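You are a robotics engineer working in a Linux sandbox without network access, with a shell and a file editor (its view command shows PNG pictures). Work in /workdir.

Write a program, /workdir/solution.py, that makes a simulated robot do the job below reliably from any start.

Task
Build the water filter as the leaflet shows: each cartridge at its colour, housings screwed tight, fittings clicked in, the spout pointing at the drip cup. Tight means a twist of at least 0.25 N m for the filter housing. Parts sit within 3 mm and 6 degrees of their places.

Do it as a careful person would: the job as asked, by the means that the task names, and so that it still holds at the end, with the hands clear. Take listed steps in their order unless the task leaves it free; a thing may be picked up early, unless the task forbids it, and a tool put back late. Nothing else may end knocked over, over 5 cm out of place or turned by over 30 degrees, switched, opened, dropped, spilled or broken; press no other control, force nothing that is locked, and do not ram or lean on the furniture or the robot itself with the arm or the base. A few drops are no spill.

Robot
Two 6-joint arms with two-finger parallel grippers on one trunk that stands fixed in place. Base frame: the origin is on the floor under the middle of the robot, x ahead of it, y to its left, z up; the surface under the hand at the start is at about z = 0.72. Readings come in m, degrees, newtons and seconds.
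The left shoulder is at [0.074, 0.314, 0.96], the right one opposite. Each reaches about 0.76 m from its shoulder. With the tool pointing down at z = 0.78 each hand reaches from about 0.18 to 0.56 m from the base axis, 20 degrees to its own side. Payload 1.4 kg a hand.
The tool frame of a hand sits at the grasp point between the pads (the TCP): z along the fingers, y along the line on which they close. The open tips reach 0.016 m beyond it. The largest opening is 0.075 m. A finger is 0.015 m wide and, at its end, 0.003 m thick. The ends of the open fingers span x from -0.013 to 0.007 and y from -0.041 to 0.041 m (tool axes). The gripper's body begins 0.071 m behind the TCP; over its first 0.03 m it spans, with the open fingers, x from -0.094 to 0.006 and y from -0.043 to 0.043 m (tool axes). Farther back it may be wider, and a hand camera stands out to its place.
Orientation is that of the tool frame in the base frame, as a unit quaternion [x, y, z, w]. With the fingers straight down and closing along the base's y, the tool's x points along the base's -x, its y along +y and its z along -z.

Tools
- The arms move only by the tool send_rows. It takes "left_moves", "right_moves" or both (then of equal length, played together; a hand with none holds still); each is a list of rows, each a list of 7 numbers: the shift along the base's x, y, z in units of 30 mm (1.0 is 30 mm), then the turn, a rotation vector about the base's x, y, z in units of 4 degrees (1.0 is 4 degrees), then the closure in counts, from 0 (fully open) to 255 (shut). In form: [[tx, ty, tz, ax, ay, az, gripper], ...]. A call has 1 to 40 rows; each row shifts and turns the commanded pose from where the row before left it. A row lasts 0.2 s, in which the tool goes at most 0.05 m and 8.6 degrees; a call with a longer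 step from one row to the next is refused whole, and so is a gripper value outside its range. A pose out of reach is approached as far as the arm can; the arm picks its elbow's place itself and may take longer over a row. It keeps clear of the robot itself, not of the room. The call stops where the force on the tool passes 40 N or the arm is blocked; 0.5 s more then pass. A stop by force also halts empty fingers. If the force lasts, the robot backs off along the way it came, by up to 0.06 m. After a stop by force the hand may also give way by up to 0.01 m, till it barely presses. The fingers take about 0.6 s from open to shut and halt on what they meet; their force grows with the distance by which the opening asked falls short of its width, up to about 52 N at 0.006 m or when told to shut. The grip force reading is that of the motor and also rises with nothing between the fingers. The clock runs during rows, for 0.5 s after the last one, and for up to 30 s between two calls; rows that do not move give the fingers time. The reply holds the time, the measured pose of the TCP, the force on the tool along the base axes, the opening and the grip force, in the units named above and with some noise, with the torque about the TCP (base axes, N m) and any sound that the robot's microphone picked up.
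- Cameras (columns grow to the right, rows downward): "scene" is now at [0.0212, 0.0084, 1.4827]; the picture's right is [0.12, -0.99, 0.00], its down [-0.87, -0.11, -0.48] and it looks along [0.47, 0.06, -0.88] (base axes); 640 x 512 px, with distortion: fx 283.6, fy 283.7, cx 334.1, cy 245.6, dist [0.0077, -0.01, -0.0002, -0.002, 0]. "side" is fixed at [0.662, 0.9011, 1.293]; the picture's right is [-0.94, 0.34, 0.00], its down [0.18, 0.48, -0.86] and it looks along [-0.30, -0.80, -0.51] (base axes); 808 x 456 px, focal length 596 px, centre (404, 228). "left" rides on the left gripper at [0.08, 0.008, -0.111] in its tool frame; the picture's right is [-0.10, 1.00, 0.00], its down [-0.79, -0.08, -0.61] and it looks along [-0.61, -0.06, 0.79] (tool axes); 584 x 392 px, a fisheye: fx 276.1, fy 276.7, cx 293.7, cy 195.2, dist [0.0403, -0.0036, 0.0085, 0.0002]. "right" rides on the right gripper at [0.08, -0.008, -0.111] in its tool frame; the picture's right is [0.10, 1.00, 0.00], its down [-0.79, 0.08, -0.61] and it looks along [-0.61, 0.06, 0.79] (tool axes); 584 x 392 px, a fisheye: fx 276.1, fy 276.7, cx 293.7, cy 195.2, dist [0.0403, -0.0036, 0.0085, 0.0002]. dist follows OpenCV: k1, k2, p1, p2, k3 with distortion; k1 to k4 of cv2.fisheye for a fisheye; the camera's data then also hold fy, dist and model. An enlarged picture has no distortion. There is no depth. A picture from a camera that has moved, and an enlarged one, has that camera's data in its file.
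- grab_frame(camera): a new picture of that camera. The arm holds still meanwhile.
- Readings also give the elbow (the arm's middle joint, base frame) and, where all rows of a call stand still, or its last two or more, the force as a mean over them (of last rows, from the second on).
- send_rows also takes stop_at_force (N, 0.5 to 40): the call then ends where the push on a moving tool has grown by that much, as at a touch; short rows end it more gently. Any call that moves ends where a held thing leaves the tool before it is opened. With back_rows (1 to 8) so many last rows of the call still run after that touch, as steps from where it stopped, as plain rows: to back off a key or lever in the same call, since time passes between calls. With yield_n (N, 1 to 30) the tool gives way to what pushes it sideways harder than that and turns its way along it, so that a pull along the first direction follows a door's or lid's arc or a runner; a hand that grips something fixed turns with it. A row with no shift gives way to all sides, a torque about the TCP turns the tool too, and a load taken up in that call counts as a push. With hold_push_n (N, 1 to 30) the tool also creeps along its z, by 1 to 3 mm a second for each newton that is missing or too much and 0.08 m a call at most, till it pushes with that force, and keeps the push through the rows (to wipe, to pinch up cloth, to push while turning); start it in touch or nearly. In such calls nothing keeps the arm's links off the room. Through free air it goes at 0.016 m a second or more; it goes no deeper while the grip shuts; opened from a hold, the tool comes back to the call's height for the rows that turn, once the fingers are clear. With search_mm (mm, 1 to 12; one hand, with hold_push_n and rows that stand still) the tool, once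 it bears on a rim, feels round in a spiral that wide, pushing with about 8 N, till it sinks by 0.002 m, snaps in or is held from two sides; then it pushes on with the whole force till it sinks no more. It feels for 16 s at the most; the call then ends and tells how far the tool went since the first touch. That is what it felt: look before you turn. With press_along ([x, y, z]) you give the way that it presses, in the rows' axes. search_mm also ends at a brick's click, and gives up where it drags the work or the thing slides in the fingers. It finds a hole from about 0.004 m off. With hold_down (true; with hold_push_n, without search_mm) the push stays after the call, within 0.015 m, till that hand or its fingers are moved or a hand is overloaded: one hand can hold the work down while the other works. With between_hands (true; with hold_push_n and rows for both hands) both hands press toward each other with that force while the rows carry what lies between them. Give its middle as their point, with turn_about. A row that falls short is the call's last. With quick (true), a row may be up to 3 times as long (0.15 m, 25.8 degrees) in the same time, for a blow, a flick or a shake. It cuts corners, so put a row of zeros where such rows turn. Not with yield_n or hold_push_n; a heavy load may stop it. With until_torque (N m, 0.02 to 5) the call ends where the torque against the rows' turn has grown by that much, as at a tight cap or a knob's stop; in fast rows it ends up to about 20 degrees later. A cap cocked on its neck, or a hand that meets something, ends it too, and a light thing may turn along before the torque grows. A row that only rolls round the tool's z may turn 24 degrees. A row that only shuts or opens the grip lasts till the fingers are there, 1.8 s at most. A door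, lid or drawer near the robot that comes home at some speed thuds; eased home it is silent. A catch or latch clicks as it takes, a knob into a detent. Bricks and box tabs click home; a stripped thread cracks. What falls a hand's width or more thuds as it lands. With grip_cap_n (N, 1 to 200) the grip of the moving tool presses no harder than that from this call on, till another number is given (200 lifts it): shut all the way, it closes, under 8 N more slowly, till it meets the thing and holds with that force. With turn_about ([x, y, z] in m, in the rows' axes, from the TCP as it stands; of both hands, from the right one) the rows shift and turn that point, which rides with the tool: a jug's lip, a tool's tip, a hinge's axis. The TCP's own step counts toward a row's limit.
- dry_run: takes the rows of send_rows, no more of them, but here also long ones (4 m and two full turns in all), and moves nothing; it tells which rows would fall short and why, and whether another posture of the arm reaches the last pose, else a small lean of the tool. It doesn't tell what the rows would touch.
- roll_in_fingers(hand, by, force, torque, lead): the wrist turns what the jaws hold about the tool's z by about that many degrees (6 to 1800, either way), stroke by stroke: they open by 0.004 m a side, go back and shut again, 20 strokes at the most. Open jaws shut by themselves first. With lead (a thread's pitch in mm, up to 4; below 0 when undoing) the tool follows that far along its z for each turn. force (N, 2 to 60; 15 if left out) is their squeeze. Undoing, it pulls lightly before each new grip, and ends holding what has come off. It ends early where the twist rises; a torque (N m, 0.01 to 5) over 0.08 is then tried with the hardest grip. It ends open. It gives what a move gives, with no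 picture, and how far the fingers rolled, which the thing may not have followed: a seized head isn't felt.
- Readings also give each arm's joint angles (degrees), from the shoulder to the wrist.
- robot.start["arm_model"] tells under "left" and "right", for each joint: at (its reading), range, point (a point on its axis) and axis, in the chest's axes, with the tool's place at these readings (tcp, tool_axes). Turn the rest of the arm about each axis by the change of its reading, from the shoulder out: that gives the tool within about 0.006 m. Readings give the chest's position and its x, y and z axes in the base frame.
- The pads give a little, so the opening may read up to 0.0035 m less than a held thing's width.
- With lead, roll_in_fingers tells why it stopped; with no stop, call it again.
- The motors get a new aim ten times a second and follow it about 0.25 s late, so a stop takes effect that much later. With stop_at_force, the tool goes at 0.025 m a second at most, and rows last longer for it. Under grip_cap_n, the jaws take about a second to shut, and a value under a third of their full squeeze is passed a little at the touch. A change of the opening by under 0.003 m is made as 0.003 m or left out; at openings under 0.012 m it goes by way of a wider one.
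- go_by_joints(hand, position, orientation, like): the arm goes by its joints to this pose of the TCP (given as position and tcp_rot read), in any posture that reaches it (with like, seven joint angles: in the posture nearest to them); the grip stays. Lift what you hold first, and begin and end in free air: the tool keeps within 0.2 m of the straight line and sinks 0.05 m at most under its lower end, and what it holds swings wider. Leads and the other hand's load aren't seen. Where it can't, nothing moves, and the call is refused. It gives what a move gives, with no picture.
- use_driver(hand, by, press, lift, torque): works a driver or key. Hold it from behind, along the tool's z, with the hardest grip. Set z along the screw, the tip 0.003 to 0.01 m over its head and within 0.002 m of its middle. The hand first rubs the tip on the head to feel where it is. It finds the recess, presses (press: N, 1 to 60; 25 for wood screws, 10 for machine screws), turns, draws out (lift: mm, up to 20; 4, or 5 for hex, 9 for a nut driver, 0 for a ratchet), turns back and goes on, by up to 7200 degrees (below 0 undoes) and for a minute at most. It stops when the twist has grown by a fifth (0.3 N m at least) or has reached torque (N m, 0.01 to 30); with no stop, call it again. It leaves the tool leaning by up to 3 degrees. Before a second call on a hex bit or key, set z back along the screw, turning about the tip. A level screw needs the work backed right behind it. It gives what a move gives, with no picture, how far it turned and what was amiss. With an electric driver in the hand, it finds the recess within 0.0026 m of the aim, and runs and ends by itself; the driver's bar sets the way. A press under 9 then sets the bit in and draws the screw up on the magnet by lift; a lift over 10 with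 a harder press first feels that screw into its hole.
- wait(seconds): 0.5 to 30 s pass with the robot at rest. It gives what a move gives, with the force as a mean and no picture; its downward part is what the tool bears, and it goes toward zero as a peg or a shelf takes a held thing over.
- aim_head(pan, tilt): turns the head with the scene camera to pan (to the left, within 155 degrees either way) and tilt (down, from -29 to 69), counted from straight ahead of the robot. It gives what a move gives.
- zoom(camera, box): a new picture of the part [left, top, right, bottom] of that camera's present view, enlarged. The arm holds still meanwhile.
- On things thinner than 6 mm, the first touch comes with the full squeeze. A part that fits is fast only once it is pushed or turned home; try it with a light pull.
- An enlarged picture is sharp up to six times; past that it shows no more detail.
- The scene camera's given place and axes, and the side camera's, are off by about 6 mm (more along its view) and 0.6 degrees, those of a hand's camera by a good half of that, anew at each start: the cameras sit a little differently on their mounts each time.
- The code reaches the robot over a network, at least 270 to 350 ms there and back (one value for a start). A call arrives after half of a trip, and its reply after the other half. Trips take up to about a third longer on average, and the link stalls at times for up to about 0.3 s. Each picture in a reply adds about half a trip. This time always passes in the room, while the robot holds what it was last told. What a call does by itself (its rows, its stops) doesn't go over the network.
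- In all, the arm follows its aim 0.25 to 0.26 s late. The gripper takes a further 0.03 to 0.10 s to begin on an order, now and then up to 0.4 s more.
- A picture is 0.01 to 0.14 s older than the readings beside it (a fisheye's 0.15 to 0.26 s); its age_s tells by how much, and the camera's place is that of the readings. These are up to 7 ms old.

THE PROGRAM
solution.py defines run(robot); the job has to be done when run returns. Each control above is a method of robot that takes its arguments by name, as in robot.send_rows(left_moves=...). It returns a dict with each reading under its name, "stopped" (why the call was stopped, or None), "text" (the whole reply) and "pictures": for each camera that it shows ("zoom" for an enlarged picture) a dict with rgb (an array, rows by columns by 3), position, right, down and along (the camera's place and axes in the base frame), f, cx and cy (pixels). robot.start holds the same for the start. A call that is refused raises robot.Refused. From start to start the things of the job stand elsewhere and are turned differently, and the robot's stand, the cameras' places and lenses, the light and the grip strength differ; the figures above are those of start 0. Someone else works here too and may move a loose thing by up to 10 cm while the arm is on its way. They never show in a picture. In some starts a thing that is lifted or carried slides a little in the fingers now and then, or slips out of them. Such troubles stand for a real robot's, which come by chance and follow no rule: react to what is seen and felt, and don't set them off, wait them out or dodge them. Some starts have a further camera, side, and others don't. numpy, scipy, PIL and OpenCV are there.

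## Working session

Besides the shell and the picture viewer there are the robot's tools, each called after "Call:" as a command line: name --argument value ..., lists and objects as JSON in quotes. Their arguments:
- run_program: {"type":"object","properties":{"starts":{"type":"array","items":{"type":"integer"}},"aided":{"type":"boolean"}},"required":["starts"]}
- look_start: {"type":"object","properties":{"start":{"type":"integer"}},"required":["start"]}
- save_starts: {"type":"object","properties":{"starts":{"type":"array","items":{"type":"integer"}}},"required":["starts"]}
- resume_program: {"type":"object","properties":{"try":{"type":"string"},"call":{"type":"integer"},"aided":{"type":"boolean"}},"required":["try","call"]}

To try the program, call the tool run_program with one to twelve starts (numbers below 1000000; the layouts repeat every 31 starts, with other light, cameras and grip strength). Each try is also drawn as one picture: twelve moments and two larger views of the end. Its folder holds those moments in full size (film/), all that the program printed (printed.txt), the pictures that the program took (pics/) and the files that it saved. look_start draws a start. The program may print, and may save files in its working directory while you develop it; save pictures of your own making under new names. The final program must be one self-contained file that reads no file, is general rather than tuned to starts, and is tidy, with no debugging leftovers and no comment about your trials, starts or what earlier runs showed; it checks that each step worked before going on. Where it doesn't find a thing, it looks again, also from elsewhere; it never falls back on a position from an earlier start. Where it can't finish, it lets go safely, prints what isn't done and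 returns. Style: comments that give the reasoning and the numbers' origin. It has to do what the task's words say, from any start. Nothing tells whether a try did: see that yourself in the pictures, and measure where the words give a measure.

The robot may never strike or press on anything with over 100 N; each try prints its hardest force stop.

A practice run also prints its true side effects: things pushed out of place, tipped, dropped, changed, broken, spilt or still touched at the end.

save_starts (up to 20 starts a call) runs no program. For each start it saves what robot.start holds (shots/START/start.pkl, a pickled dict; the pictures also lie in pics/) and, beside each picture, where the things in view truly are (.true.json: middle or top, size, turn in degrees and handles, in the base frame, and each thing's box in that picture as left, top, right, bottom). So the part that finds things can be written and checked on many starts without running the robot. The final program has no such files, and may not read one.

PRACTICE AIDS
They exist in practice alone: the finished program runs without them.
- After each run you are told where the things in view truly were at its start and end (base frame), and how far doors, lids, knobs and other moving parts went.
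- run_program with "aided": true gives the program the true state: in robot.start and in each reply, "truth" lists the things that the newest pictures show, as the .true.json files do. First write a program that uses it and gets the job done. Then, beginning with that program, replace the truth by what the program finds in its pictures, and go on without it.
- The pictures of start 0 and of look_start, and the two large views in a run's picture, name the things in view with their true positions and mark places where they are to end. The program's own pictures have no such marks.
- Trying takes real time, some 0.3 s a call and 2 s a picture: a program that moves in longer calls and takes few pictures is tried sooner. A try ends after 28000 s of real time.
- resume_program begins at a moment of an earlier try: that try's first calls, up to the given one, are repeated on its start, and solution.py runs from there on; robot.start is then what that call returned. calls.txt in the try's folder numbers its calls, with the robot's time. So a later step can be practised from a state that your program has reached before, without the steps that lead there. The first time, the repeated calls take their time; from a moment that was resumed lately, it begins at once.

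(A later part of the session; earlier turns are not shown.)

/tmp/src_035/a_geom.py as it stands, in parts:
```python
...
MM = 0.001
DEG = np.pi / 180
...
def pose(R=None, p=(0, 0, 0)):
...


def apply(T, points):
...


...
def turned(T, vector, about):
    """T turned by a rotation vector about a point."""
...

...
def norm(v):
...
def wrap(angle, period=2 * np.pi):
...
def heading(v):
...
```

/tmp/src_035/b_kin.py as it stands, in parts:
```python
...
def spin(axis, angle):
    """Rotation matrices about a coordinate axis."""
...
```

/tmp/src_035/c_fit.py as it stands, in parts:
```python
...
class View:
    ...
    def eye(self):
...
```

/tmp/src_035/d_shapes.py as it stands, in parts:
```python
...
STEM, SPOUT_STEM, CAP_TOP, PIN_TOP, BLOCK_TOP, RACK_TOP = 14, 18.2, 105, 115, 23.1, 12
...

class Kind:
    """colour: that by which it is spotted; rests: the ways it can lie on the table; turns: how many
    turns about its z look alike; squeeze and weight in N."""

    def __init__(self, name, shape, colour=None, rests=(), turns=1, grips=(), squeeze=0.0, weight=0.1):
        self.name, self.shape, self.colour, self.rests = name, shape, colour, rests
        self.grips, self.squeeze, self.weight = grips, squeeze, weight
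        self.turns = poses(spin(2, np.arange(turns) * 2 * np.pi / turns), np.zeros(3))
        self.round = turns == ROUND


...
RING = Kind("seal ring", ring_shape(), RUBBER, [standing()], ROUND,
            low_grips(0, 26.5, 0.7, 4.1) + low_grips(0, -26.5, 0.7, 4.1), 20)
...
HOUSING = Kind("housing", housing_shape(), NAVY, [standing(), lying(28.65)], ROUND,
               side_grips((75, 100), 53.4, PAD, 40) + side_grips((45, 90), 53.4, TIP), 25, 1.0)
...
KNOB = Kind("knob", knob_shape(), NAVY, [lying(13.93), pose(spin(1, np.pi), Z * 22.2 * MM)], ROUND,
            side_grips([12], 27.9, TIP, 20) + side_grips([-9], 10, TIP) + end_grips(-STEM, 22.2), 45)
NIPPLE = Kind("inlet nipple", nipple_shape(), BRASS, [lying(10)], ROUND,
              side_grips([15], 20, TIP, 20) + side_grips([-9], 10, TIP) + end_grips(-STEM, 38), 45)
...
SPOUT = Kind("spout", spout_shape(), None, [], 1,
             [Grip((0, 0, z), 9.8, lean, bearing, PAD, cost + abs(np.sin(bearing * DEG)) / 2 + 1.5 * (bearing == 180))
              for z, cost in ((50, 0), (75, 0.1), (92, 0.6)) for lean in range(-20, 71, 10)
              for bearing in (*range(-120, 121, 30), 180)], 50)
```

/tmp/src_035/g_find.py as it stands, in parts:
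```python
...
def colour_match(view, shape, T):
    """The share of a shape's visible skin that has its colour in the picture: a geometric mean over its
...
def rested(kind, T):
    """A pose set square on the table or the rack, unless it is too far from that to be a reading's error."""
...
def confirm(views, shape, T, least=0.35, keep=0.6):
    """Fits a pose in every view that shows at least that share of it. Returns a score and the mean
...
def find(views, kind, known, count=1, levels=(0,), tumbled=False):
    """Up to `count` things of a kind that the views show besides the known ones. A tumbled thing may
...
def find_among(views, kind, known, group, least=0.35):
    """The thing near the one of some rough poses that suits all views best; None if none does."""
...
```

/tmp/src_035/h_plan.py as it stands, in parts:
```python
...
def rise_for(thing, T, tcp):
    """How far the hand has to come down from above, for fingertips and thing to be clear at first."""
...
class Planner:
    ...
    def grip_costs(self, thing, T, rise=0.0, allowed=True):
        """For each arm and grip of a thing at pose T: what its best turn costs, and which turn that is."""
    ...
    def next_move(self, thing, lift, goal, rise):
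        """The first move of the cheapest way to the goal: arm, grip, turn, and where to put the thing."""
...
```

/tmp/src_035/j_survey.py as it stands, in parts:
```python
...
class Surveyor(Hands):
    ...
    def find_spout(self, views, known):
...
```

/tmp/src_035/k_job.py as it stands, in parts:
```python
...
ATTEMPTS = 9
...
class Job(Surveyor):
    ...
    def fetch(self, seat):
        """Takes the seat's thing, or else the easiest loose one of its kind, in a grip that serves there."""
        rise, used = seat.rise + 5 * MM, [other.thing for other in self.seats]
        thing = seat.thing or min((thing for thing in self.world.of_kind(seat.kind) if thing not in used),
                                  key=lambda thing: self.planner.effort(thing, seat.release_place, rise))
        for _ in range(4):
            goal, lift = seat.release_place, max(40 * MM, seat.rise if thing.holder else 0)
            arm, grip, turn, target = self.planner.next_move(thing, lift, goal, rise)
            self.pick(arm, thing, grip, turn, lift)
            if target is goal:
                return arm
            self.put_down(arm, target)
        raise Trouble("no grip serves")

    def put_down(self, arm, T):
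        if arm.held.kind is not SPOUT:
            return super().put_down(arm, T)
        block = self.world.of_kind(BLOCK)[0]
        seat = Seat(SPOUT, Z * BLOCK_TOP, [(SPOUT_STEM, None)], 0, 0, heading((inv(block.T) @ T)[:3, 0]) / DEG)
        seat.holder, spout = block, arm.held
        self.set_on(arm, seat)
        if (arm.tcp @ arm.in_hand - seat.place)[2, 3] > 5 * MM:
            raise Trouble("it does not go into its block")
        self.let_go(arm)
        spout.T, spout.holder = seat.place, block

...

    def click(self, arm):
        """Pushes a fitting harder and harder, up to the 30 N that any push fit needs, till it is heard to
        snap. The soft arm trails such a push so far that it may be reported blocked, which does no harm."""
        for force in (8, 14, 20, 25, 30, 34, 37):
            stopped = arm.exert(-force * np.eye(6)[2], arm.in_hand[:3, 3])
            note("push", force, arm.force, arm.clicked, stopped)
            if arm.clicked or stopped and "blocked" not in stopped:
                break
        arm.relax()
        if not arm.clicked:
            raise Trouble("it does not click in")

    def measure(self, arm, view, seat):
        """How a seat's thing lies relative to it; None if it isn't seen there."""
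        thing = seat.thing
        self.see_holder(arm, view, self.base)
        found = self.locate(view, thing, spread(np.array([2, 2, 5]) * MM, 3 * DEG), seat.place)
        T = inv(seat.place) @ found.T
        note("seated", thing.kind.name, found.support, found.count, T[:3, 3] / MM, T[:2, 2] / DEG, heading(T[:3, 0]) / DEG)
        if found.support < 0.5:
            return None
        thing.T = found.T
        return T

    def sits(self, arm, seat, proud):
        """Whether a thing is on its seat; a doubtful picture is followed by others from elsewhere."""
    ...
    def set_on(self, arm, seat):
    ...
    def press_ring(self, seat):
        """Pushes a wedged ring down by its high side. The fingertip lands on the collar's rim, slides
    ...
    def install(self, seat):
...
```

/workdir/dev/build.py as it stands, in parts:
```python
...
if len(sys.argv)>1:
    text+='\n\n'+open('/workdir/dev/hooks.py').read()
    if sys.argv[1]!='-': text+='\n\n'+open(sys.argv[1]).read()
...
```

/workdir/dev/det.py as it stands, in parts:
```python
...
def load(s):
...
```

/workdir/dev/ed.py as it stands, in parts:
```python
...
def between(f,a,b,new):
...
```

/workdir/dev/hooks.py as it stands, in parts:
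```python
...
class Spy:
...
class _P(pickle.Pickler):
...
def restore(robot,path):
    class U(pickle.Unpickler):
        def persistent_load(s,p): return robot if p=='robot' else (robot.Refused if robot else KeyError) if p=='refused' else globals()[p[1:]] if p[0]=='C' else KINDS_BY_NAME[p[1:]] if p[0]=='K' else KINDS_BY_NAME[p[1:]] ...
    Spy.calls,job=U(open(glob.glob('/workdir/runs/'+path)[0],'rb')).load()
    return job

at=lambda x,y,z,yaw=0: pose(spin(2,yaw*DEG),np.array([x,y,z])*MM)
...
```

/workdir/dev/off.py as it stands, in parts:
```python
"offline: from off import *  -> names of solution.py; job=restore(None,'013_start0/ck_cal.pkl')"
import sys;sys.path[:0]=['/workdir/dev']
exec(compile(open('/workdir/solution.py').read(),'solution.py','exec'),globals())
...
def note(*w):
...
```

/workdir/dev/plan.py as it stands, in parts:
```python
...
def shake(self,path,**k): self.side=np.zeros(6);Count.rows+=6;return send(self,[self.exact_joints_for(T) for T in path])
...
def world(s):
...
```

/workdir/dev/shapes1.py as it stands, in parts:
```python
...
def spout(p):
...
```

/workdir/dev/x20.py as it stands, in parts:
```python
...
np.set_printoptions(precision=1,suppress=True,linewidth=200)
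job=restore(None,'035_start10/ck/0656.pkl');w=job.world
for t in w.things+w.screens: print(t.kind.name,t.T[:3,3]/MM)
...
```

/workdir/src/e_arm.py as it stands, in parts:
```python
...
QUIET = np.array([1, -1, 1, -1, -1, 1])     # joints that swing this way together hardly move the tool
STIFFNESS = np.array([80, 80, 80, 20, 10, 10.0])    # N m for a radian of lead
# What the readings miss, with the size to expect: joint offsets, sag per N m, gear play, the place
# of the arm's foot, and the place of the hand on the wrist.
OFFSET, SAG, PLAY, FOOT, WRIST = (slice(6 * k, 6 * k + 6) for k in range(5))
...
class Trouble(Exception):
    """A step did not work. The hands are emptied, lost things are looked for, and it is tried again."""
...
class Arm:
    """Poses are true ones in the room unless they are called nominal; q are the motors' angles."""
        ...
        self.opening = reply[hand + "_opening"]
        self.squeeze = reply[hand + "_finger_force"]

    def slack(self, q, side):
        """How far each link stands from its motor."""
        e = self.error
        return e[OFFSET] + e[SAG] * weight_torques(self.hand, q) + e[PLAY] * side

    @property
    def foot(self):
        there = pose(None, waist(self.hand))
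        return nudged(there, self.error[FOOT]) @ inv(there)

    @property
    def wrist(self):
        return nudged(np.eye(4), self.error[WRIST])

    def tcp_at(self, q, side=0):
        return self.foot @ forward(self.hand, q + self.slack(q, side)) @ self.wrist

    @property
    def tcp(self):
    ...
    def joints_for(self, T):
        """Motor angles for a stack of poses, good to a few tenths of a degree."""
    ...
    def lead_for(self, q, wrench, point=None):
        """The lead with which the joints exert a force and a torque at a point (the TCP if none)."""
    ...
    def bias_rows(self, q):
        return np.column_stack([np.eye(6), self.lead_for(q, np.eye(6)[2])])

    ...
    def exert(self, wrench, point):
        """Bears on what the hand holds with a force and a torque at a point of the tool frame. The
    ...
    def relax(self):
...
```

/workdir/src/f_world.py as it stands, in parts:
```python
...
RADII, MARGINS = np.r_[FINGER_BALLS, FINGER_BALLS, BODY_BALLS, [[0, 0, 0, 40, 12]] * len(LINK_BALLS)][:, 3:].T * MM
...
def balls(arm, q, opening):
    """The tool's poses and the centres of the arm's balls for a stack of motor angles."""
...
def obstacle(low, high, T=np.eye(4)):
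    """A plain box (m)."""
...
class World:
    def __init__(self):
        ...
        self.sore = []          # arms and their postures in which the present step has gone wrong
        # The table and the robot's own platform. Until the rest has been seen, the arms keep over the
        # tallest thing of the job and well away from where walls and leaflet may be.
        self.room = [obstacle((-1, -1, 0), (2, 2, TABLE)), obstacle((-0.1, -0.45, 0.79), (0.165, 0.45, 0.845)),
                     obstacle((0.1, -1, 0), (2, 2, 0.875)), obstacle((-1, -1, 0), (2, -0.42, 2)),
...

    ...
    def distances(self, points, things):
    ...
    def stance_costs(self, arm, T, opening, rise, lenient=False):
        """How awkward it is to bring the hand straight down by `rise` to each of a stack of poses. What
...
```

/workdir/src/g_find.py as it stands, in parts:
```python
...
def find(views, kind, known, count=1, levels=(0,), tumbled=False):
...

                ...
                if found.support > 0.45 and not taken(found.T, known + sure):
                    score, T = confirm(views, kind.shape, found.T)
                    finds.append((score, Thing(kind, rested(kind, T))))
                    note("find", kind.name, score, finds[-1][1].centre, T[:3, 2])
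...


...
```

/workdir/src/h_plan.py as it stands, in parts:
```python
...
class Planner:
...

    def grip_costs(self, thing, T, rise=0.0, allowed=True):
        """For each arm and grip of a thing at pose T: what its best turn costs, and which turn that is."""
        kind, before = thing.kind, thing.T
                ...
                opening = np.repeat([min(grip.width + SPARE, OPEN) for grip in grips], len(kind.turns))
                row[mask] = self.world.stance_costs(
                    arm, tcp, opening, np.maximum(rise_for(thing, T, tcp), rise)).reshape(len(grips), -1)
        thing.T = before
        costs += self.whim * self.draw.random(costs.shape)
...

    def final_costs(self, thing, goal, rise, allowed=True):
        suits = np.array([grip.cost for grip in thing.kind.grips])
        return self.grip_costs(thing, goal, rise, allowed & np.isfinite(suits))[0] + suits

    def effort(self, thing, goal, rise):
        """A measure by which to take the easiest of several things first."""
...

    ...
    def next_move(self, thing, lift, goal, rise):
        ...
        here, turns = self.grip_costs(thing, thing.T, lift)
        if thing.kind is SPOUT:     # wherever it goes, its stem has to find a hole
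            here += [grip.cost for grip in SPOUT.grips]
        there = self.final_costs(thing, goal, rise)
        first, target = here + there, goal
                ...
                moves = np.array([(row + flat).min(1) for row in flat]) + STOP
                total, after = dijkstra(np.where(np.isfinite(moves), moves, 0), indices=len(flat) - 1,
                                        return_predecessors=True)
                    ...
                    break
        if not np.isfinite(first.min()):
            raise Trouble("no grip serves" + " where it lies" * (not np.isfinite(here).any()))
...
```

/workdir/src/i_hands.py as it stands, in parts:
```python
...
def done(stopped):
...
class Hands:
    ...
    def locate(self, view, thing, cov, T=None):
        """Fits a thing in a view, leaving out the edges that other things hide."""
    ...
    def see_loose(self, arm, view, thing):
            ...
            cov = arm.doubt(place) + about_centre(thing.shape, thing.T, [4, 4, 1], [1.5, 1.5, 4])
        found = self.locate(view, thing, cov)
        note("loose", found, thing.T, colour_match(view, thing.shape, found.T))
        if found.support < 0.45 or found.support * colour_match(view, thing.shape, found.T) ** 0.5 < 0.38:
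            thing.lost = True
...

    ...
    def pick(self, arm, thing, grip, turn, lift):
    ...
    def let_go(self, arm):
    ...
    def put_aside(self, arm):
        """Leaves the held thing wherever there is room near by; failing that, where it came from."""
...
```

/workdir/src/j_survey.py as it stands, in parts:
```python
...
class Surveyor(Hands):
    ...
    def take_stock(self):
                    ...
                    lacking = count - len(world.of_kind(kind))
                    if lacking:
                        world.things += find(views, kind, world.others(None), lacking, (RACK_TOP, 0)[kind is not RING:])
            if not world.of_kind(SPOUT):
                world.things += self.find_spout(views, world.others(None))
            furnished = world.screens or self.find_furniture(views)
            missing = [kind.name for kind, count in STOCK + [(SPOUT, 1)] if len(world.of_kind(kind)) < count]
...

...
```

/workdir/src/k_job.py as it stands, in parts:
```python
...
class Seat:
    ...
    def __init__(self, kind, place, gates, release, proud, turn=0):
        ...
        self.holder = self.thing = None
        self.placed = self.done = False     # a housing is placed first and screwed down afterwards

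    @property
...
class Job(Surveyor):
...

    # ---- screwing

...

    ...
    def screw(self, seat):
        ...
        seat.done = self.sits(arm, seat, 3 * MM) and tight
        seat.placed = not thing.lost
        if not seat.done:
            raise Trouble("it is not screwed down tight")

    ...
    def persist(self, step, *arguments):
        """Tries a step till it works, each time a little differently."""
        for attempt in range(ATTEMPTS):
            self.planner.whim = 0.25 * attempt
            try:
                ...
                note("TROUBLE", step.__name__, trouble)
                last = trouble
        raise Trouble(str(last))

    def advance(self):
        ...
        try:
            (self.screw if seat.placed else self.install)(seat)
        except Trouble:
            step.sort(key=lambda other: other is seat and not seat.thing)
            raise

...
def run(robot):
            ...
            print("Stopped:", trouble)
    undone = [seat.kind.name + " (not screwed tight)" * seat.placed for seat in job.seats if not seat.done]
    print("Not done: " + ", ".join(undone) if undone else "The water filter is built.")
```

Call:
run_program --starts '[0,1]'

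```text
start 0: the program ran to its end; ended at 90 s after 264 calls; force stops 0; side effects: none; picture: runs/036_start0/film.png
truly, at the start (base frame, m): water filter base middle [0.483, 0.079, 0.75], turned -94.0 degrees; seal ring middle [0.312, 0.158, 0.734], turned -81.0 degrees; sediment cartridge middle [0.304, 0.233, 0.777], turned 176.0 degrees; spacer disc middle [0.322, -0.364, 0.725], turned -51.0 degrees; seal ring middle [0.326, 0.071, 0.734], turned -81.0 degrees; carbon cartridge middle [0.484, 0.269, 0.777], turned -87.0 degrees; spacer disc middle [0.408, -0.328, 0.725], turned 30.0 degrees; seal ring middle [0.339, -0.015, 0.734], turned -81.0 degrees; ceramic cartridge middle [0.578, 0.317, 0.777], turned 89.0 degrees; spacer disc middle [0.502, -0.12, 0.725], turned 43.0 degrees; drip cup middle [0.264, -0.138, 0.73], turned -113.0 degrees; drip grid middle [0.282, 0.417, 0.733], turned 81.0 degrees; filter housing middle [0.355, 0.361, 0.785], turned -84.0 degrees; filter housing middle [0.463, 0.343, 0.785], turned -71.0 degrees; filter housing middle [0.663, 0.407, 0.748], turned -4.0 degrees; inlet nipple middle [0.606, -0.161, 0.73], turned 82.0 degrees
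truly, at the end (base frame, m): water filter base middle [0.483, 0.079, 0.75], turned -94.0 degrees; seal ring middle [0.312, 0.158, 0.734], turned -81.0 degrees; sediment cartridge middle [0.304, 0.233, 0.777], turned 176.0 degrees; spacer disc middle [0.322, -0.364, 0.725], turned -51.0 degrees; seal ring middle [0.326, 0.071, 0.734], turned -81.0 degrees; carbon cartridge middle [0.484, 0.269, 0.777], turned -87.0 degrees; spacer disc middle [0.408, -0.328, 0.725], turned 30.0 degrees; seal ring middle [0.339, -0.015, 0.734], turned -81.0 degrees; ceramic cartridge middle [0.578, 0.317, 0.777], turned 89.0 degrees; spacer disc middle [0.502, -0.12, 0.725], turned 43.0 degrees; drip cup middle [0.264, -0.138, 0.73], turned -113.0 degrees; drip grid middle [0.282, 0.417, 0.733], turned 81.0 degrees; filter housing middle [0.355, 0.361, 0.785], turned -84.0 degrees; filter housing middle [0.463, 0.343, 0.785], turned -71.0 degrees; filter housing middle [0.663, 0.407, 0.748], turned -4.0 degrees; inlet nipple middle [0.606, -0.161, 0.73], turned 82.0 degrees
every row is in reach

start 1: the program ran to its end; ended at 100 s after 264 calls; force stops 0; side effects: none; picture: runs/036_start1/film.png
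truly, at the start (base frame, m): water filter base middle [0.418, 0.067, 0.75], turned -96.0 degrees; seal ring middle [0.215, 0.198, 0.734], turned -92.0 degrees; sediment cartridge middle [0.262, 0.275, 0.777], turned -156.0 degrees; spacer disc middle [0.254, -0.339, 0.725], turned 115.0 degrees; seal ring middle [0.212, 0.11, 0.734], turned -92.0 degrees; carbon cartridge middle [0.425, 0.289, 0.777], turned -6.0 degrees; spacer disc middle [0.517, -0.28, 0.725], turned -169.0 degrees; seal ring middle [0.21, 0.022, 0.734], turned -92.0 degrees; ceramic cartridge middle [0.605, 0.36, 0.777], turned -22.0 degrees; spacer disc middle [0.26, -0.259, 0.725], turned -177.0 degrees; drip cup middle [0.263, -0.082, 0.73], turned -63.0 degrees; drip grid middle [0.332, 0.346, 0.733], turned 8.0 degrees; filter housing middle [0.276, 0.451, 0.748], turned 134.0 degrees; filter housing middle [0.5, 0.264, 0.785], turned -84.0 degrees; filter housing middle [0.479, 0.426, 0.748], turned 38.0 degrees; inlet nipple middle [0.493, -0.258, 0.73], turned -42.0 degrees
truly, at the end (base frame, m): water filter base middle [0.418, 0.067, 0.75], turned -96.0 degrees; seal ring middle [0.215, 0.198, 0.734], turned -92.0 degrees; sediment cartridge middle [0.262, 0.275, 0.777], turned -156.0 degrees; spacer disc middle [0.254, -0.339, 0.725], turned 115.0 degrees; seal ring middle [0.212, 0.11, 0.734], turned -92.0 degrees; carbon cartridge middle [0.425, 0.289, 0.777], turned -6.0 degrees; spacer disc middle [0.517, -0.28, 0.725], turned -169.0 degrees; seal ring middle [0.21, 0.022, 0.734], turned -92.0 degrees; ceramic cartridge middle [0.605, 0.36, 0.777], turned -22.0 degrees; spacer disc middle [0.26, -0.259, 0.725], turned -177.0 degrees; drip cup middle [0.263, -0.082,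 0.73], turned -63.0 degrees; drip grid middle [0.332, 0.346, 0.733], turned 8.0 degrees; filter housing middle [0.276, 0.451, 0.748], turned 134.0 degrees; filter housing middle [0.5, 0.264, 0.785], turned -84.0 degrees; filter housing middle [0.479, 0.426, 0.748], turned 38.0 degrees; inlet nipple middle [0.493, -0.258, 0.73], turned -42.0 degrees
every row is in reach
```

```bash
cd /workdir && cat > dev/x22.py <<'E'
import sys,re,collections;sys.path[:0]=['/workdir/dev']
from off import *
np.set_printoptions(precision=0,suppress=True,linewidth=200)
D=sum((pickle.load(open('runs/036_start%d/dry.pkl'%s,'rb')) for s in (0,1)),[])
print(collections.Counter(re.sub(r'[\d.]+','#',d[3])[:130] for d in D).most_common(6))
job=restore(None,'035_start10/ck/0656.pkl');w=job.world
R=[]
for h,q,d,t in D:
    arm=job.arms[h];arm.error[:]=0
    T,c=balls(arm,q[None],.05);dd=w.distances(c[0],w.room[1:2])-RADII;k=dd.argmin()
    R.append(('body' in t and 'row 8' in t,d/MM,k,c[0,k]/MM,T[0,:3,3]/MM,h,t))
for lo in range(-5,60,5): 
    x=[r[0] for r in R if lo<=r[1]<lo+5];print(lo,len(x),sum(x))
for r in sorted([r for r in R if r[0]],key=lambda r:-r[1])[:25]: print('%.0f'%r[1],*r[2:6])
E
python3 dev/x22.py
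```

```text
[('every row is in reach', 455), ("right hand would fall short: row # (row #: the arm would meet the robot's body; short by # m and # degrees; no clear posture reach", 28), ("left hand would fall short: row # (row #: the arm would meet the robot's body; short by # m and # degrees; no clear posture reache", 24), ("right hand would fall short: row #, #, # (row #: the arm would meet the robot's body; short by # m and # degrees; no clear posture", 3), ('right hand would fall short: row #, #, #, # (row #: the arm would meet the other arm; short by # m and # degrees; no clear posture', 2), ("left hand would fall short: row #, # (row #: the arm would meet the robot's body; short by # m and # degrees; no clear posture rea", 2)]
-5 17 10
0 29 18
5 28 15
10 23 3
15 25 2
20 29 0
25 29 0
30 36 1
35 35 1
40 22 0
45 247 2
50 0 0
55 0 0
50 53 [ -29.  328. 1071.] [259. 232. 885.] left
50 53 [  30.  300. 1110.] [230. 323. 875.] left
38 19 [196. 203. 870.] [210. 226. 883.] left
33 1 [172. 288. 879.] [194. 282. 899.] left
18 19 [143. 293. 864.] [171. 301. 873.] left
16 52 [  96. -209.  885.] [ 224. -224.  809.] right
14 35 [ 193. -381.  849.] [ 204. -331.  801.] right
13 0 [170. 149. 859.] [195. 160. 874.] right
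10 52 [ 97. 388. 879.] [243. 384. 850.] left
10 1 [160.  26. 856.] [172.   1. 869.] left
9 52 [ 95. 352. 878.] [197. 327. 772.] left
9 10 [170. 208. 860.] [204. 191. 853.] left
9 13 [174. 248. 864.] [213. 223. 837.] left
9 1 [152. 392. 856.] [179. 392. 871.] left
8 10 [176. -80. 856.] [ 203. -107.  855.] right
8 18 [165. -39. 855.] [175. -14. 869.] left
8 13 [185. -22. 845.] [207. -47. 804.] right
8 13 [ 181. -180.  857.] [ 211. -146.  829.] right
7 32 [ 186. -333.  843.] [ 252. -270.  784.] right
7 35 [186.   6. 838.] [216.  30. 781.] right
6 52 [ 153. -401.  875.] [ 290. -419.  819.] right
6 35 [ 185. -381.  796.] [ 225. -412.  749.] right
5 1 [152. 144. 852.] [174. 147. 872.] right
5 1 [150. 171. 852.] [176. 158. 860.] right
4 35 [183. 137. 794.] [214.  88. 756.] left
```

```bash
cd /workdir && ./e <<'E'
sub('f',"obstacle((-0.1, -0.45, 0.79), (0.165, 0.45, 0.845))","obstacle((-0.1, -0.46, 0.78), (0.175, 0.46, 0.856))")
sub('f',"# The table and the robot's own platform. Until the rest has been seen, the arms keep over the\n        # tallest thing of the job and well away from where walls and leaflet may be.",
 "# The table, and the robot's own platform with the 10 mm that it keeps from it. Until the rest has\n        # been seen, the arms keep over the tallest thing of the job and well away from walls and leaflet.")
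# end for end
sub('d','''

class Kind:''','''

def both_ways(kind, T):
    """A pose, and for a fitting whose barrel looks the same end for end, that pose as well."""
    return [T] + [T @ pose(spin(1, np.pi), Z * 22.2 * MM)] * (kind in (KNOB, NIPPLE))


class Kind:''')
sub('g',"score, T = confirm(views, kind.shape, found.T)\n","score, T = max((confirm(views, kind.shape, T) for T in both_ways(kind, found.T)), key=lambda f: f[0])\n")
sub('i',"""        found = self.locate(view, thing, cov)
        note("loose", found, thing.T, colour_match(view, thing.shape, found.T))
""","""        found, *flipped = (self.locate(view, thing, cov, T) for T in both_ways(thing.kind, thing.T))
        note("loose", found, thing.T, colour_match(view, thing.shape, found.T), [round(f.support, 2) for f in flipped])
        if flipped and flipped[0].support > max(found.support + 0.1, 0.7):
            thing.T = rested(thing.kind, flipped[0].T)
            raise Trouble("it lies the other way round")
""")
# things on other things
sub('j',"""                    if lacking:
                        world.things += find(views, kind, world.others(None), lacking, (RACK_TOP, 0)[kind is not RING:])
""","""                    if lacking:
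                        known, levels = world.others(None), (RACK_TOP, 0) if kind is RING else (0,)
                        found = find(views, kind, known, lacking, levels)
                        world.things += found or (find(views, kind, known, lacking, (4, 12), True) if scatter else [])
""")
sub('h','''    def effort(self, thing, goal, rise):''','''    def gap(self, thing, other, rise=0.0):
        """The gap between a thing, raised by so much, and another."""
        return self.world.distances(apply(other.T, other.shape.skin[:, :3]) - Z * rise, [thing]).min()

    def hindrance(self, thing):
        """A loose thing that lies on this one or leaves no room for the fingers; None if none does."""
        others = [t for t in self.world.others(thing) if t.kind.grips and not t.holder and self.gap(thing, t) < 0.04]
        if others and np.isfinite(self.grip_costs(thing, thing.T)[0]).any():
            others = [t for t in others if min(self.gap(thing, t, rise) for rise in (8 * MM, 16 * MM))
                      < min(self.gap(thing, t), 0) - 1.5 * MM]
        return min((t for t in others if np.isfinite(self.grip_costs(t, t.T)[0]).any()),
                   key=lambda t: self.gap(thing, t), default=None)

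    def easiest(self, thing, costs, turns):
        """The arm, grip and turn with the least cost."""
        if not np.isfinite(costs.min()):
            raise Trouble("no grip serves for the " + thing.kind.name)
        a, g = np.unravel_index(np.argmin(costs), costs.shape)
        note("PLAN", thing.kind.name, costs.min(), self.arms[a].hand, g, turns[a, g])
        return self.arms[a], thing.kind.grips[g], thing.kind.turns[turns[a, g]]

    def effort(self, thing, goal, rise):''')
between('h',"""        if not np.isfinite(first.min()):""",None,"""        note("target", target is goal, target[:3, 3], np.isfinite(here).sum(), np.isfinite(there).sum())
        return *self.easiest(thing, first, turns), target
""")
sub('h',"""        if thing.kind is SPOUT:     # wherever it goes, its stem has to find a hole
            here += [grip.cost for grip in SPOUT.grips]
""","")
sub('h',"""                total, after = dijkstra(""","""                if thing.kind is SPOUT:     # it stays in its block, and is swivelled by a quarter turn at most
                    outlets = np.array([thing.T] + rests)[:, :3, 0]
                    moves[:-1, :-1][outlets @ outlets.T < -0.1] = np.inf
                total, after = dijkstra(""")
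sub('h',"""    def grip_costs(self, thing, T, rise=0.0, allowed=True):
        \"\"\"For each arm and grip of a thing at pose T: what its best turn costs, and which turn that is.\"\"\"""",
"""    def grip_costs(self, thing, T, rise=0.0, allowed=True, push=0.0):
        \"\"\"For each arm and grip of a thing at pose T: what its best turn costs, and which turn that is.
        If the thing is to be pushed down, the soft wrist must not give so far that it counts as blocked.\"\"\"""")
sub('h',"""                row[mask] = self.world.stance_costs(
                    arm, tcp, opening, np.maximum(rise_for(thing, T, tcp), rise)).reshape(len(grips), -1)
""","""                cost = self.world.stance_costs(arm, tcp, opening, np.maximum(rise_for(thing, T, tcp), rise))
                for k in np.flatnonzero(np.isfinite(cost)) if push else ():
                    cost[k] += (norm(arm.lead_for(arm.joints_for(tcp[k]), push * DOWN, T[:3, 3])) / (22 * DEG)) ** 4
                row[mask] = cost.reshape(len(grips), -1)
""")
sub('h',"return self.grip_costs(thing, goal, rise, allowed & np.isfinite(suits))[0] + suits","return self.grip_costs(thing, goal, rise, allowed & np.isfinite(suits), 25 * (thing.kind in FITTINGS))[0] + suits")
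sub('e',"STIFFNESS = np.array([80, 80, 80, 20, 10, 10.0])    # N m for a radian of lead\n","STIFFNESS = np.array([80, 80, 80, 20, 10, 10.0])    # N m for a radian of lead\nDOWN = -np.eye(6)[2]                        # a push of 1 N, as a force and a torque\n")
sub('e',"self.lead_for(q, np.eye(6)[2])","self.lead_for(q, -DOWN)")
open('src/d_shapes.py','a').write("FITTINGS = (KNOB, NIPPLE, SPOUT)\n")

between('k','''        for _ in range(4):
            goal, lift = seat.release_place''','''    def put_down(self, arm, T):''','''        for _ in range(6):
            goal, lift = seat.release_place, max(40 * MM, seat.rise if thing.holder else 0)
            other = self.planner.hindrance(thing)
            if other:
                arm, grip, turn = self.planner.easiest(other, *self.planner.grip_costs(other, other.T, 40 * MM))
                self.pick(arm, other, grip, turn, 40 * MM)
                self.put_aside(arm)
                continue
            arm, grip, turn, target = self.planner.next_move(thing, lift, goal, rise)
            swivel = thing.kind is SPOUT and target is not goal
            self.pick(arm, thing, grip, turn, 0 if swivel else lift)
            if target is goal:
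                return arm
            (self.swivel if swivel else self.put_down)(arm, target)
        raise Trouble("no grip serves for the " + thing.kind.name)

    def swivel(self, arm, T):
        """Turns the spout in its hole, as far as the way is free, till its outlet points as at pose T."""
        spout, (before, holder), tcp = arm.held, self.source, arm.tcp
        angles = np.linspace(0, wrap(heading(T[:3, 0]) - heading(before[:3, 0])), 32)
        path = np.array([turned(tcp, Z * angle, before[:3, 3]) for angle in angles])
        ease = self.world.ease(arm, arm.joints_for(path), arm.opening)[:, :len(RADII)].min(1)
        stopped = arm.shake(path[np.logical_and.accumulate(ease > min(ease[0], 0.5) - 0.2)])
        self.let_go(arm)
        spout.T, spout.holder = pose(spin(2, heading(spout.T[:3, 0])), before[:3, 3]), holder
        done(stopped)

''')
between('k','''    def click(self, arm):''','''    def measure(self''','''    def click(self, arm, seat):
        """Pushes a fitting harder and harder, up to the 30 N that any push fit needs, till it is heard
        to snap. Either way it is left in its socket."""
        for force in (8, 14, 20, 25, 30, 34, 37):
            stopped = arm.exert(force * DOWN, arm.in_hand[:3, 3])
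            note("push", force, arm.force, arm.clicked, stopped)
            if arm.clicked or stopped:
                break
        arm.relax()
        seat.placed, seat.done, seat.thing.holder = True, arm.clicked, self.base
        self.let_go(arm)
        if not self.sits(arm, seat, 7 * MM) and not seat.done:
            seat.placed = not seat.thing.lost and seat.holds
        if not seat.done:
            raise Trouble("it does not click in")
        seat.thing.lost = False

    def push_home(self, seat):
        """Takes a fitting that stands in its socket anew, in a grip that can push harder."""
        thing = seat.thing
        arm, grip, turn = self.planner.easiest(thing, *self.planner.grip_costs(thing, thing.T, push=35))
        self.pick(arm, thing, grip, turn, 0)
        self.click(arm, seat)

''')
E
grep -n "def install" -A22 src/k_job.py | head -5; cat dev/x13.py; cat dev/off.py; cat dev/plan.py
```

```text
255:    def install(self, seat):
256-        thing, fitting = seat.thing, seat.kind in (KNOB, NIPPLE, SPOUT)
257-        if thing and thing.kind is RING and norm((thing.T - seat.place)[:2, 3]) < 4 * MM:
258-            arm = self.press_ring(seat)
259-        else:
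import sys;sys.path[:0]=['/workdir/dev']
from plan import *
off.note=lambda *a:None
PAR=[(z,l,b) for z in (50,75,92) for l in range(-20,71,10) for b in range(-180,180,30)]
SPOUT.grips=[Grip((0,0,z),9.8,l,b,PAD,0) for z,l,b in PAR]
for s in sys.argv[1:]:
    job=world(int(s))
    for seat in job.seats[:-1]:
        t=[t for t in job.world.of_kind(seat.kind) if t not in [x.thing for x in job.seats]][0];t.T=job.base.T@seat.T;seat.thing=t;t.holder=job.base
    seat=job.seats[-1];t=job.world.of_kind(SPOUT)[0]
    here=job.planner.grip_costs(t,t.T,.045)[0];there=job.planner.final_costs(t,job.base.T@seat.T,seat.rise+.005)
    st=np.array([job.planner.grip_costs(t,T)[0] for T in job.planner.spare_rests(t)])
    def show(c): return ' '.join('%s%d:%.1f'%('lr'[a],b,m) for a in (0,1) for b in range(-180,180,30) for m in [min(c[a,i] for i,p in enumerate(PAR) if p[2]==b)] if m<6)
    print(s,'\n here ',show(here),'\n there',show(there),'\n both ',show(here+there),'\n stand+there',show(st.min(0)+there))
"offline: from off import *  -> names of solution.py; job=restore(None,'013_start0/ck_cal.pkl')"
import sys;sys.path[:0]=['/workdir/dev']
exec(compile(open('/workdir/solution.py').read(),'solution.py','exec'),globals())
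from sheet import sheet
def note(*w):
    w=list(w)
    if len(w)>2 and isinstance(w[1],Fit):
        f=w[1];w[1:3]=['sup %.2f n %d sh %.2f'%(f.support,f.count,f.share),difference(f.T,w[2])/U6]
    print(*w)

import json
def records(path):
    out=[]
    for f in sorted(glob.glob('/workdir/runs/'+path)):
        with open(f,'rb') as h:
            while 1:
                try: out.append(dict(pickle.load(h),run=os.path.dirname(f)))
                except EOFError: break
    return out
_js={}
def view_of(r):
    if r['run'] not in _js: _js[r['run']]=[(f,json.load(open(f))) for f in glob.glob(r['run']+'/pics/*zoom.json')]
    f,j=min(_js[r['run']],key=lambda x:norm(np.subtract(x[1]['position'],r['key'][0]))*100+norm(np.subtract(x[1]['along'],r['key'][1]))*10+abs(x[1]['f']-r['key'][2])*.01)
    v=View(dict(j,rgb=cv2.imread(f[:-4]+'png')[...,::-1].copy()),r['viewT']);v.free=np.kron(np.unpackbits(r['free'])[:292*292].reshape(292,292),np.ones((2,2),np.uint8))
    v.covers=[(KINDS_BY_NAME[k].shape,T,1.5*MM) for k,T in r['covers'] if k in KINDS_BY_NAME];return v
"plan.py [-v] S... : runs the job's planning and routing with a perfect robot on a detected world"
import sys;sys.path[:0]=['/workdir/dev']
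from off import *
import off,time
class Fake:
    Refused=KeyError
    def __init__(s,n): s.start=pickle.load(open(f'/workdir/shots/{n}/start.pkl','rb'))
def send(self,aims,**k):
    if not np.all(np.isfinite(aims)): raise Trouble('the pose is out of reach')
    self.aim=self.q=np.array(aims[-1]);Count.rows+=len(aims);Count.calls+=1
    if self.held: self.held.T=self.tcp@self.in_hand
class Count: rows=calls=0
def follow(self,corners,speed=.18,**k): Count.rows+=len(self.paced(corners,speed));return send(self,corners)
def shake(self,path,**k): self.side=np.zeros(6);Count.rows+=6;return send(self,[self.exact_joints_for(T) for T in path])
def grip(self,w,**k): self.opening=w if w else self.width
Arm.send=send;Arm.follow=follow;Arm.shake=shake;Arm.grip=grip;Arm.exert=lambda *a:None;Arm.relax=lambda *a:None
Arm.land=lambda s,T:s.ease_to(T)
Hands.frame=lambda *a:None;Hands.see_held=Hands.see_holder=lambda *a,**k:None;Hands.see_loose=lambda *a:np.zeros(3)
Job.take_aim=lambda s,arm,seat,under:seat.place
Job.click=lambda *a:True
def sits(s,arm,seat,proud): seat.thing.T=seat.place@pose(None,Z*.008*(proud>.01));return True
Job.sits=sits
def screw(self,seat):
    arm,lean,start,end=self.stroke(seat.thing);self.go(arm,arm.joints_for(shifted(self.screw_grip(seat.thing,lean,start),Z*45*MM)));seat.done=True;sits(self,arm,seat,0)
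Job.screw=screw;Job.persist=off._persist
off.checkpoint=lambda *a:None
def world(s):
    job=Job(Fake(s));d=restore(None,f'../../tmp/det{s}.pkl');job.world=job.planner.world=d.world;job.base=d.base
    for a in job.arms.values(): a.q=a.aim=waiting_posture(a)
    for t in job.world.things:
        if t.kind not in (SPOUT,BASE): job.world.move(t,rested(t.kind,t.T))
    job.wake=job.learn_arms=job.take_stock=lambda:None
    return job
if __name__=='__main__':
    v='-v' in sys.argv
    for s in [a for a in sys.argv[1:] if a!='-v']:
        out=[]
        def nt(*a):
            if a[0]=='PLAN': out.append('%s:%.1f%s%d%s'%(a[1].split()[-1][:4],a[2],a[3][0],a[4],'' if a[6] else '>'))
            if a[0]=='STROKE': out.append('S%.1f%s%d/%d'%(a[1],a[2][0],a[3][0],a[3][1]-a[3][2]))
            if a[0]=='TROUBLE': out.append('!'+str(a[2])[:22]+'!') if out[-1][0]!='!' else 0
            if v and a[0] in('PLAN','STROKE','TROUBLE','stops','noway'): print('%.0f'%(time.time()-t0),*a)
        off.note=nt;job=world(int(s));t0=time.time();Count.rows=Count.calls=0
        try: job.build()
        except Trouble as e: out.append('STOPPED')
        print(s,'cpu %.0f rows %d'%(time.time()-t0,Count.rows),*out,flush=True)
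```

```bash
cd /workdir && ./e <<'E'
sub('k','''        if not self.sits(arm, seat, 7 * MM) and not seat.done:
            seat.placed = not seat.thing.lost and seat.holds
        if not seat.done:
            raise Trouble("it does not click in")
        seat.thing.lost = False
''','''        if not seat.done:
            raise Trouble("it does not click in")
        if not self.sits(arm, seat, seat.proud):    # it is locked now, and must not be pulled at
            print("The %s has clicked in, but is not seen to sit straight." % seat.kind.name)
        seat.thing.T, seat.thing.lost = seat.place, False
''')
between('k','''    def install(self, seat):''','''    # ---- screwing''','''    def install(self, seat):
        if seat.kind is RING and seat.holds:
            arm = self.press_ring(seat)
        else:
            arm = self.fetch(seat)
            seat.thing = arm.held
            self.set_on(arm, seat)
            if seat.kind in FITTINGS:
                return self.click(arm, seat)
            self.let_go(arm)
        seat.thing.holder = self.base
        if not self.sits(arm, seat, seat.proud):
            raise Trouble("it does not sit as it should")
        seat.placed, seat.done, seat.thing.lost = True, seat.kind is not HOUSING, False

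''')
sub('k','''        self.placed = self.done = False     # a housing is placed first and screwed down afterwards
''','''        self.placed = self.done = False     # a housing or a fitting is placed first, and then made fast
''')
sub('k','''    @property
    def release_place(self):''','''    @property
    def holds(self):
        """Whether its thing was last seen on it, however well it sat."""
        return bool(self.thing) and norm((self.thing.T - self.place)[:2, 3]) < 5 * MM

    @property
    def release_place(self):''')
sub('k','''        try:
            (self.screw if seat.placed else self.install)(seat)
''','''        seat.placed &= seat.holds
        try:
            (self.install if not seat.placed else self.screw if seat.kind is HOUSING else self.push_home)(seat)
''')
sub('k','''        seat.placed = not thing.lost
''','')
sub('k','''        for attempt in range(ATTEMPTS):
            self.planner.whim = 0.25 * attempt''','''        self.world.sore = []
        for attempt in range(ATTEMPTS):
            self.planner.whim = 0.15 * attempt''')
sub('k','''                last = trouble
''','''                self.world.sore += [(arm, arm.q) for arm in self.arms.values() if arm is self.active]
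                last = trouble
''')
sub('k','''seat.kind.name + " (not screwed tight)" * seat.placed''','''seat.kind.name + " (in place, but not fast)" * seat.placed''')
sub('j','''            if thing.kind is SPOUT:
                found = self.find_spout(views, known)
            else:
                found = find(views, thing.kind, known) or find(views, thing.kind, known, 1, (6, 20, 36, 50), True)
            if found:
''','''            found = self.find_spout(views, known) if thing.kind is SPOUT else find(views, thing.kind, known)
            if not found and find_among(views, thing.kind, known, [thing.T]):   # it was only hidden
                found = [thing]
            if not found and thing.kind is not SPOUT:
                found = find(views, thing.kind, known, 1, (6, 20, 36, 50), True)
            if found:
''')
sub('dev/plan.py',"Job.click=lambda *a:True","""def click(s,arm,seat): seat.placed=seat.done=True;seat.thing.holder=s.base;s.let_go(arm);seat.thing.T=seat.place
Job.click=click;Arm.agree=lambda s:None""")
sub('dev/plan.py',"job.world=job.planner.world=d.world;","job.world=job.planner.world=d.world;d.world.sore=[];d.world.room[1]=World().room[1];")
sub('dev/plan.py',"""out.append('%s:%.1f%s%d%s'%(a[1].split()[-1][:4],a[2],a[3][0],a[4],'' if a[6] else '>'))""","""out.append('%s:%.1f%s%d'%(a[1].split()[-1][:4],a[2],a[3][0],a[4]))
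            if a[0]=='target' and not a[1]: out.append('via')""")
sub('dev/hooks.py',"""    Spy.calls,job=U(open(glob.glob('/workdir/runs/'+path)[0],'rb')).load()
""","""    Spy.calls,job=U(open(glob.glob('/workdir/runs/'+path)[0],'rb')).load()
    job.world.__dict__.setdefault('sore',[]);job.world.room[1]=World().room[1]
""")
E
python3 dev/build.py - && (python3 dev/plan.py 0 1 2 3 9 11 > /tmp/p1 2>&1 & python3 dev/plan.py 12 13 15 16 19 23 > /tmp/p2 2>&1; wait; cat /tmp/p1 /tmp/p2)
```

```text
0 cpu 18 rows 3151 ring:0.5l13 ring:0.6l0 ring:0.6l9 cart:1.1l30 cart:1.1l30 cart:1.0r31 disc:1.6l5 disc:0.6r6 disc:0.7r5 hous:1.2l31 S1.3r40/119 hous:1.3l31 S1.3l29/130 via hous:1.1l71 hous:1.0l32 S1.2l29/140 cup:2.4l23 grid:2.5l13 via nipp:3.4r35 via nipp:0.7l37 nipp:1.2l12 knob:1.7r12 spou:1.2r154
1 cpu 11 rows 3138 ring:0.8l0 ring:0.9l9 ring:0.9l9 cart:1.5l28 cart:1.1l31 cart:1.2r31 disc:0.9r6 disc:1.0r5 disc:0.8r1 hous:1.2l31 S1.1r29/150 hous:1.4l32 S1.1l29/150 via hous:0.5l51 hous:1.0l32 S1.0l10/210 cup:1.1r12 grid:1.3l6 via nipp:0.9r2 nipp:1.5r12 via knob:0.4r37 knob:1.1r12 spou:1.2r154
2 cpu 11 rows 2963 ring:0.6r10 ring:0.7l13 ring:0.7l9 cart:1.2l28 cart:1.1r30 cart:1.1r30 disc:1.0r6 disc:0.7r5 disc:2.0l6 hous:1.0l32 S1.1r40/150 hous:1.6l14 S1.3l29/120 via hous:0.5l57 hous:1.0l32 S1.2l29/140 cup:1.7l23 grid:2.5l13 via nipp:1.0r36 nipp:2.0l12 knob:2.6r12 spou:1.2r154
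3 cpu 17 rows 3253 ring:0.7l1 ring:0.7l0 ring:0.8l5 cart:1.2l28 cart:1.1l30 cart:2.3r30 disc:1.0r6 disc:0.7r5 disc:0.6r4 hous:1.0l32 S1.1r40/140 hous:1.4l32 S1.1l10/190 via hous:0.5l38 hous:1.0l32 S0.9l10/210 via cup:0.3l14 cup:0.8r13 grid:1.8l6 via nipp:0.5l15 nipp:1.3l12 via knob:1.6r36 knob:1.3r12 spou:1.7r144
9 cpu 15 rows 3258 ring:0.7r1 ring:0.7r1 ring:0.7l1 cart:1.1r30 cart:1.1r30 cart:1.1l30 disc:0.8r5 disc:1.0r5 disc:1.4r6 hous:1.2r31 S0.9r10/210 hous:1.5l33 S1.1r29/150 via hous:0.5l57 hous:1.0l32 S1.1l29/150 cup:0.7r22 via grid:0.5l9 grid:2.7r14 via knob:1.2r15 knob:1.5l12 via nipp:1.9r12 nipp:4.1r11 spou:3.0r204
11 cpu 16 rows 3210 ring:0.5r10 ring:0.5l10 ring:0.6l1 cart:1.8l28 cart:1.1l29 cart:1.1r30 disc:0.8r6 disc:0.6r5 disc:0.8r1 via hous:0.5l38 hous:0.9l33 S1.1r40/140 via hous:0.5l56 hous:1.0l32 S1.4l40/110 via hous:0.6l52 hous:1.0l32 S1.2l29/140 cup:0.8r13 grid:0.7l6 via nipp:0.9r15 nipp:1.6r12 via knob:0.6r37 knob:1.3r12 spou:1.8r234
12 cpu 15 rows 3361 ring:0.6r9 ring:0.6l9 ring:0.6r0 cart:1.3l29 cart:1.0r31 cart:1.0r31 disc:0.6l5 disc:0.6r4 disc:0.6r6 hous:0.9l33 S1.1r40/150 hous:1.2l31 S1.2r29/139 hous:1.7l14 S1.1l29/150 via cup:0.5r39 cup:1.1r24 via grid:0.5l9 grid:3.0l15 via knob:1.3r37 knob:1.5l12 via nipp:0.7r37 nipp:1.8r12 via spou:0.7r219 spou:5.3r279
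13 cpu 19 rows 3450 ring:0.6r9 ring:0.7l9 ring:0.8l9 cart:1.2l29 cart:1.1l29 cart:1.1r30 disc:0.6r5 disc:0.6r5 disc:2.3r0 via hous:0.5l51 hous:1.0l32 S1.0r10/200 via hous:0.5l57 hous:1.0l32 S1.1r29/150 via hous:0.6l38 hous:1.0l32 S1.1l10/190 cup:1.9r32 via grid:0.7l0 grid:2.3l5 via nipp:1.0l37 nipp:1.2l12 via knob:0.4r15 knob:1.8r12 spou:1.5r144
15 cpu 13 rows 3157 ring:0.5l10 ring:0.6r1 ring:0.6l9 cart:1.1l29 cart:1.1l30 cart:1.1l30 disc:1.1l5 disc:0.6r6 disc:0.6r6 hous:1.1l33 S1.3r40/119 hous:1.2l31 S1.3l29/120 via hous:0.9l52 hous:1.0l32 S1.2l29/140 cup:1.0r14 via grid:0.5l0 grid:0.6l6 via nipp:0.7l19 nipp:1.3l12 via knob:0.6r37 knob:1.4r12 spou:1.2r154
16 cpu 19 rows 3470 ring:0.6l1 ring:0.6l10 ring:0.9r9 cart:1.1l30 cart:1.1l30 cart:1.6l28 disc:0.7r6 disc:0.6r5 disc:0.6r4 hous:1.0l32 S1.1r40/150 hous:1.2l31 S1.0l10/210 via hous:0.5l51 hous:1.0l32 S0.9l10/210 cup:0.6r23 grid:2.5l10 via knob:2.1r35 !no free way! via nipp:2.1r15 nipp:2.4r12 via knob:1.4r36 knob:2.6l12 via spou:0.5r264 via spou:0.4r274 spou:2.1l274
19 cpu 17 rows 3376 ring:0.5l9 ring:0.6r10 ring:0.7l1 cart:1.1l29 hous:0.4l58 hous:0.4l58 cart:2.2l28 cart:1.1l30 disc:0.7r6 disc:0.8r6 disc:1.3r1 hous:1.0l32 S1.1r40/140 hous:1.2l31 S1.2l29/140 via hous:0.6l52 hous:1.0l32 S1.1l29/150 cup:2.3r32 via grid:0.8l9 grid:0.6l6 via nipp:2.0l19 nipp:1.2l12 via knob:0.4r14 knob:1.6r12 spou:1.4r144
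23 cpu 15 rows 2775 ring:0.5l10 ring:0.5r9 ring:0.7l1 cart:2.4l28 cart:1.1r30 cart:1.1l30 disc:0.6r6 disc:0.6r5 disc:0.6r4 hous:1.2l31 S1.1r40/150 hous:1.4l14 S1.2l29/140 via hous:0.6l56 hous:1.0l32 S1.1l10/190 cup:1.3r11 via grid:1.3l9 grid:0.6l6 !no grip serves for the! via knob:0.9r36 knob:1.4r12 !no grip serves for the! STOPPED
```

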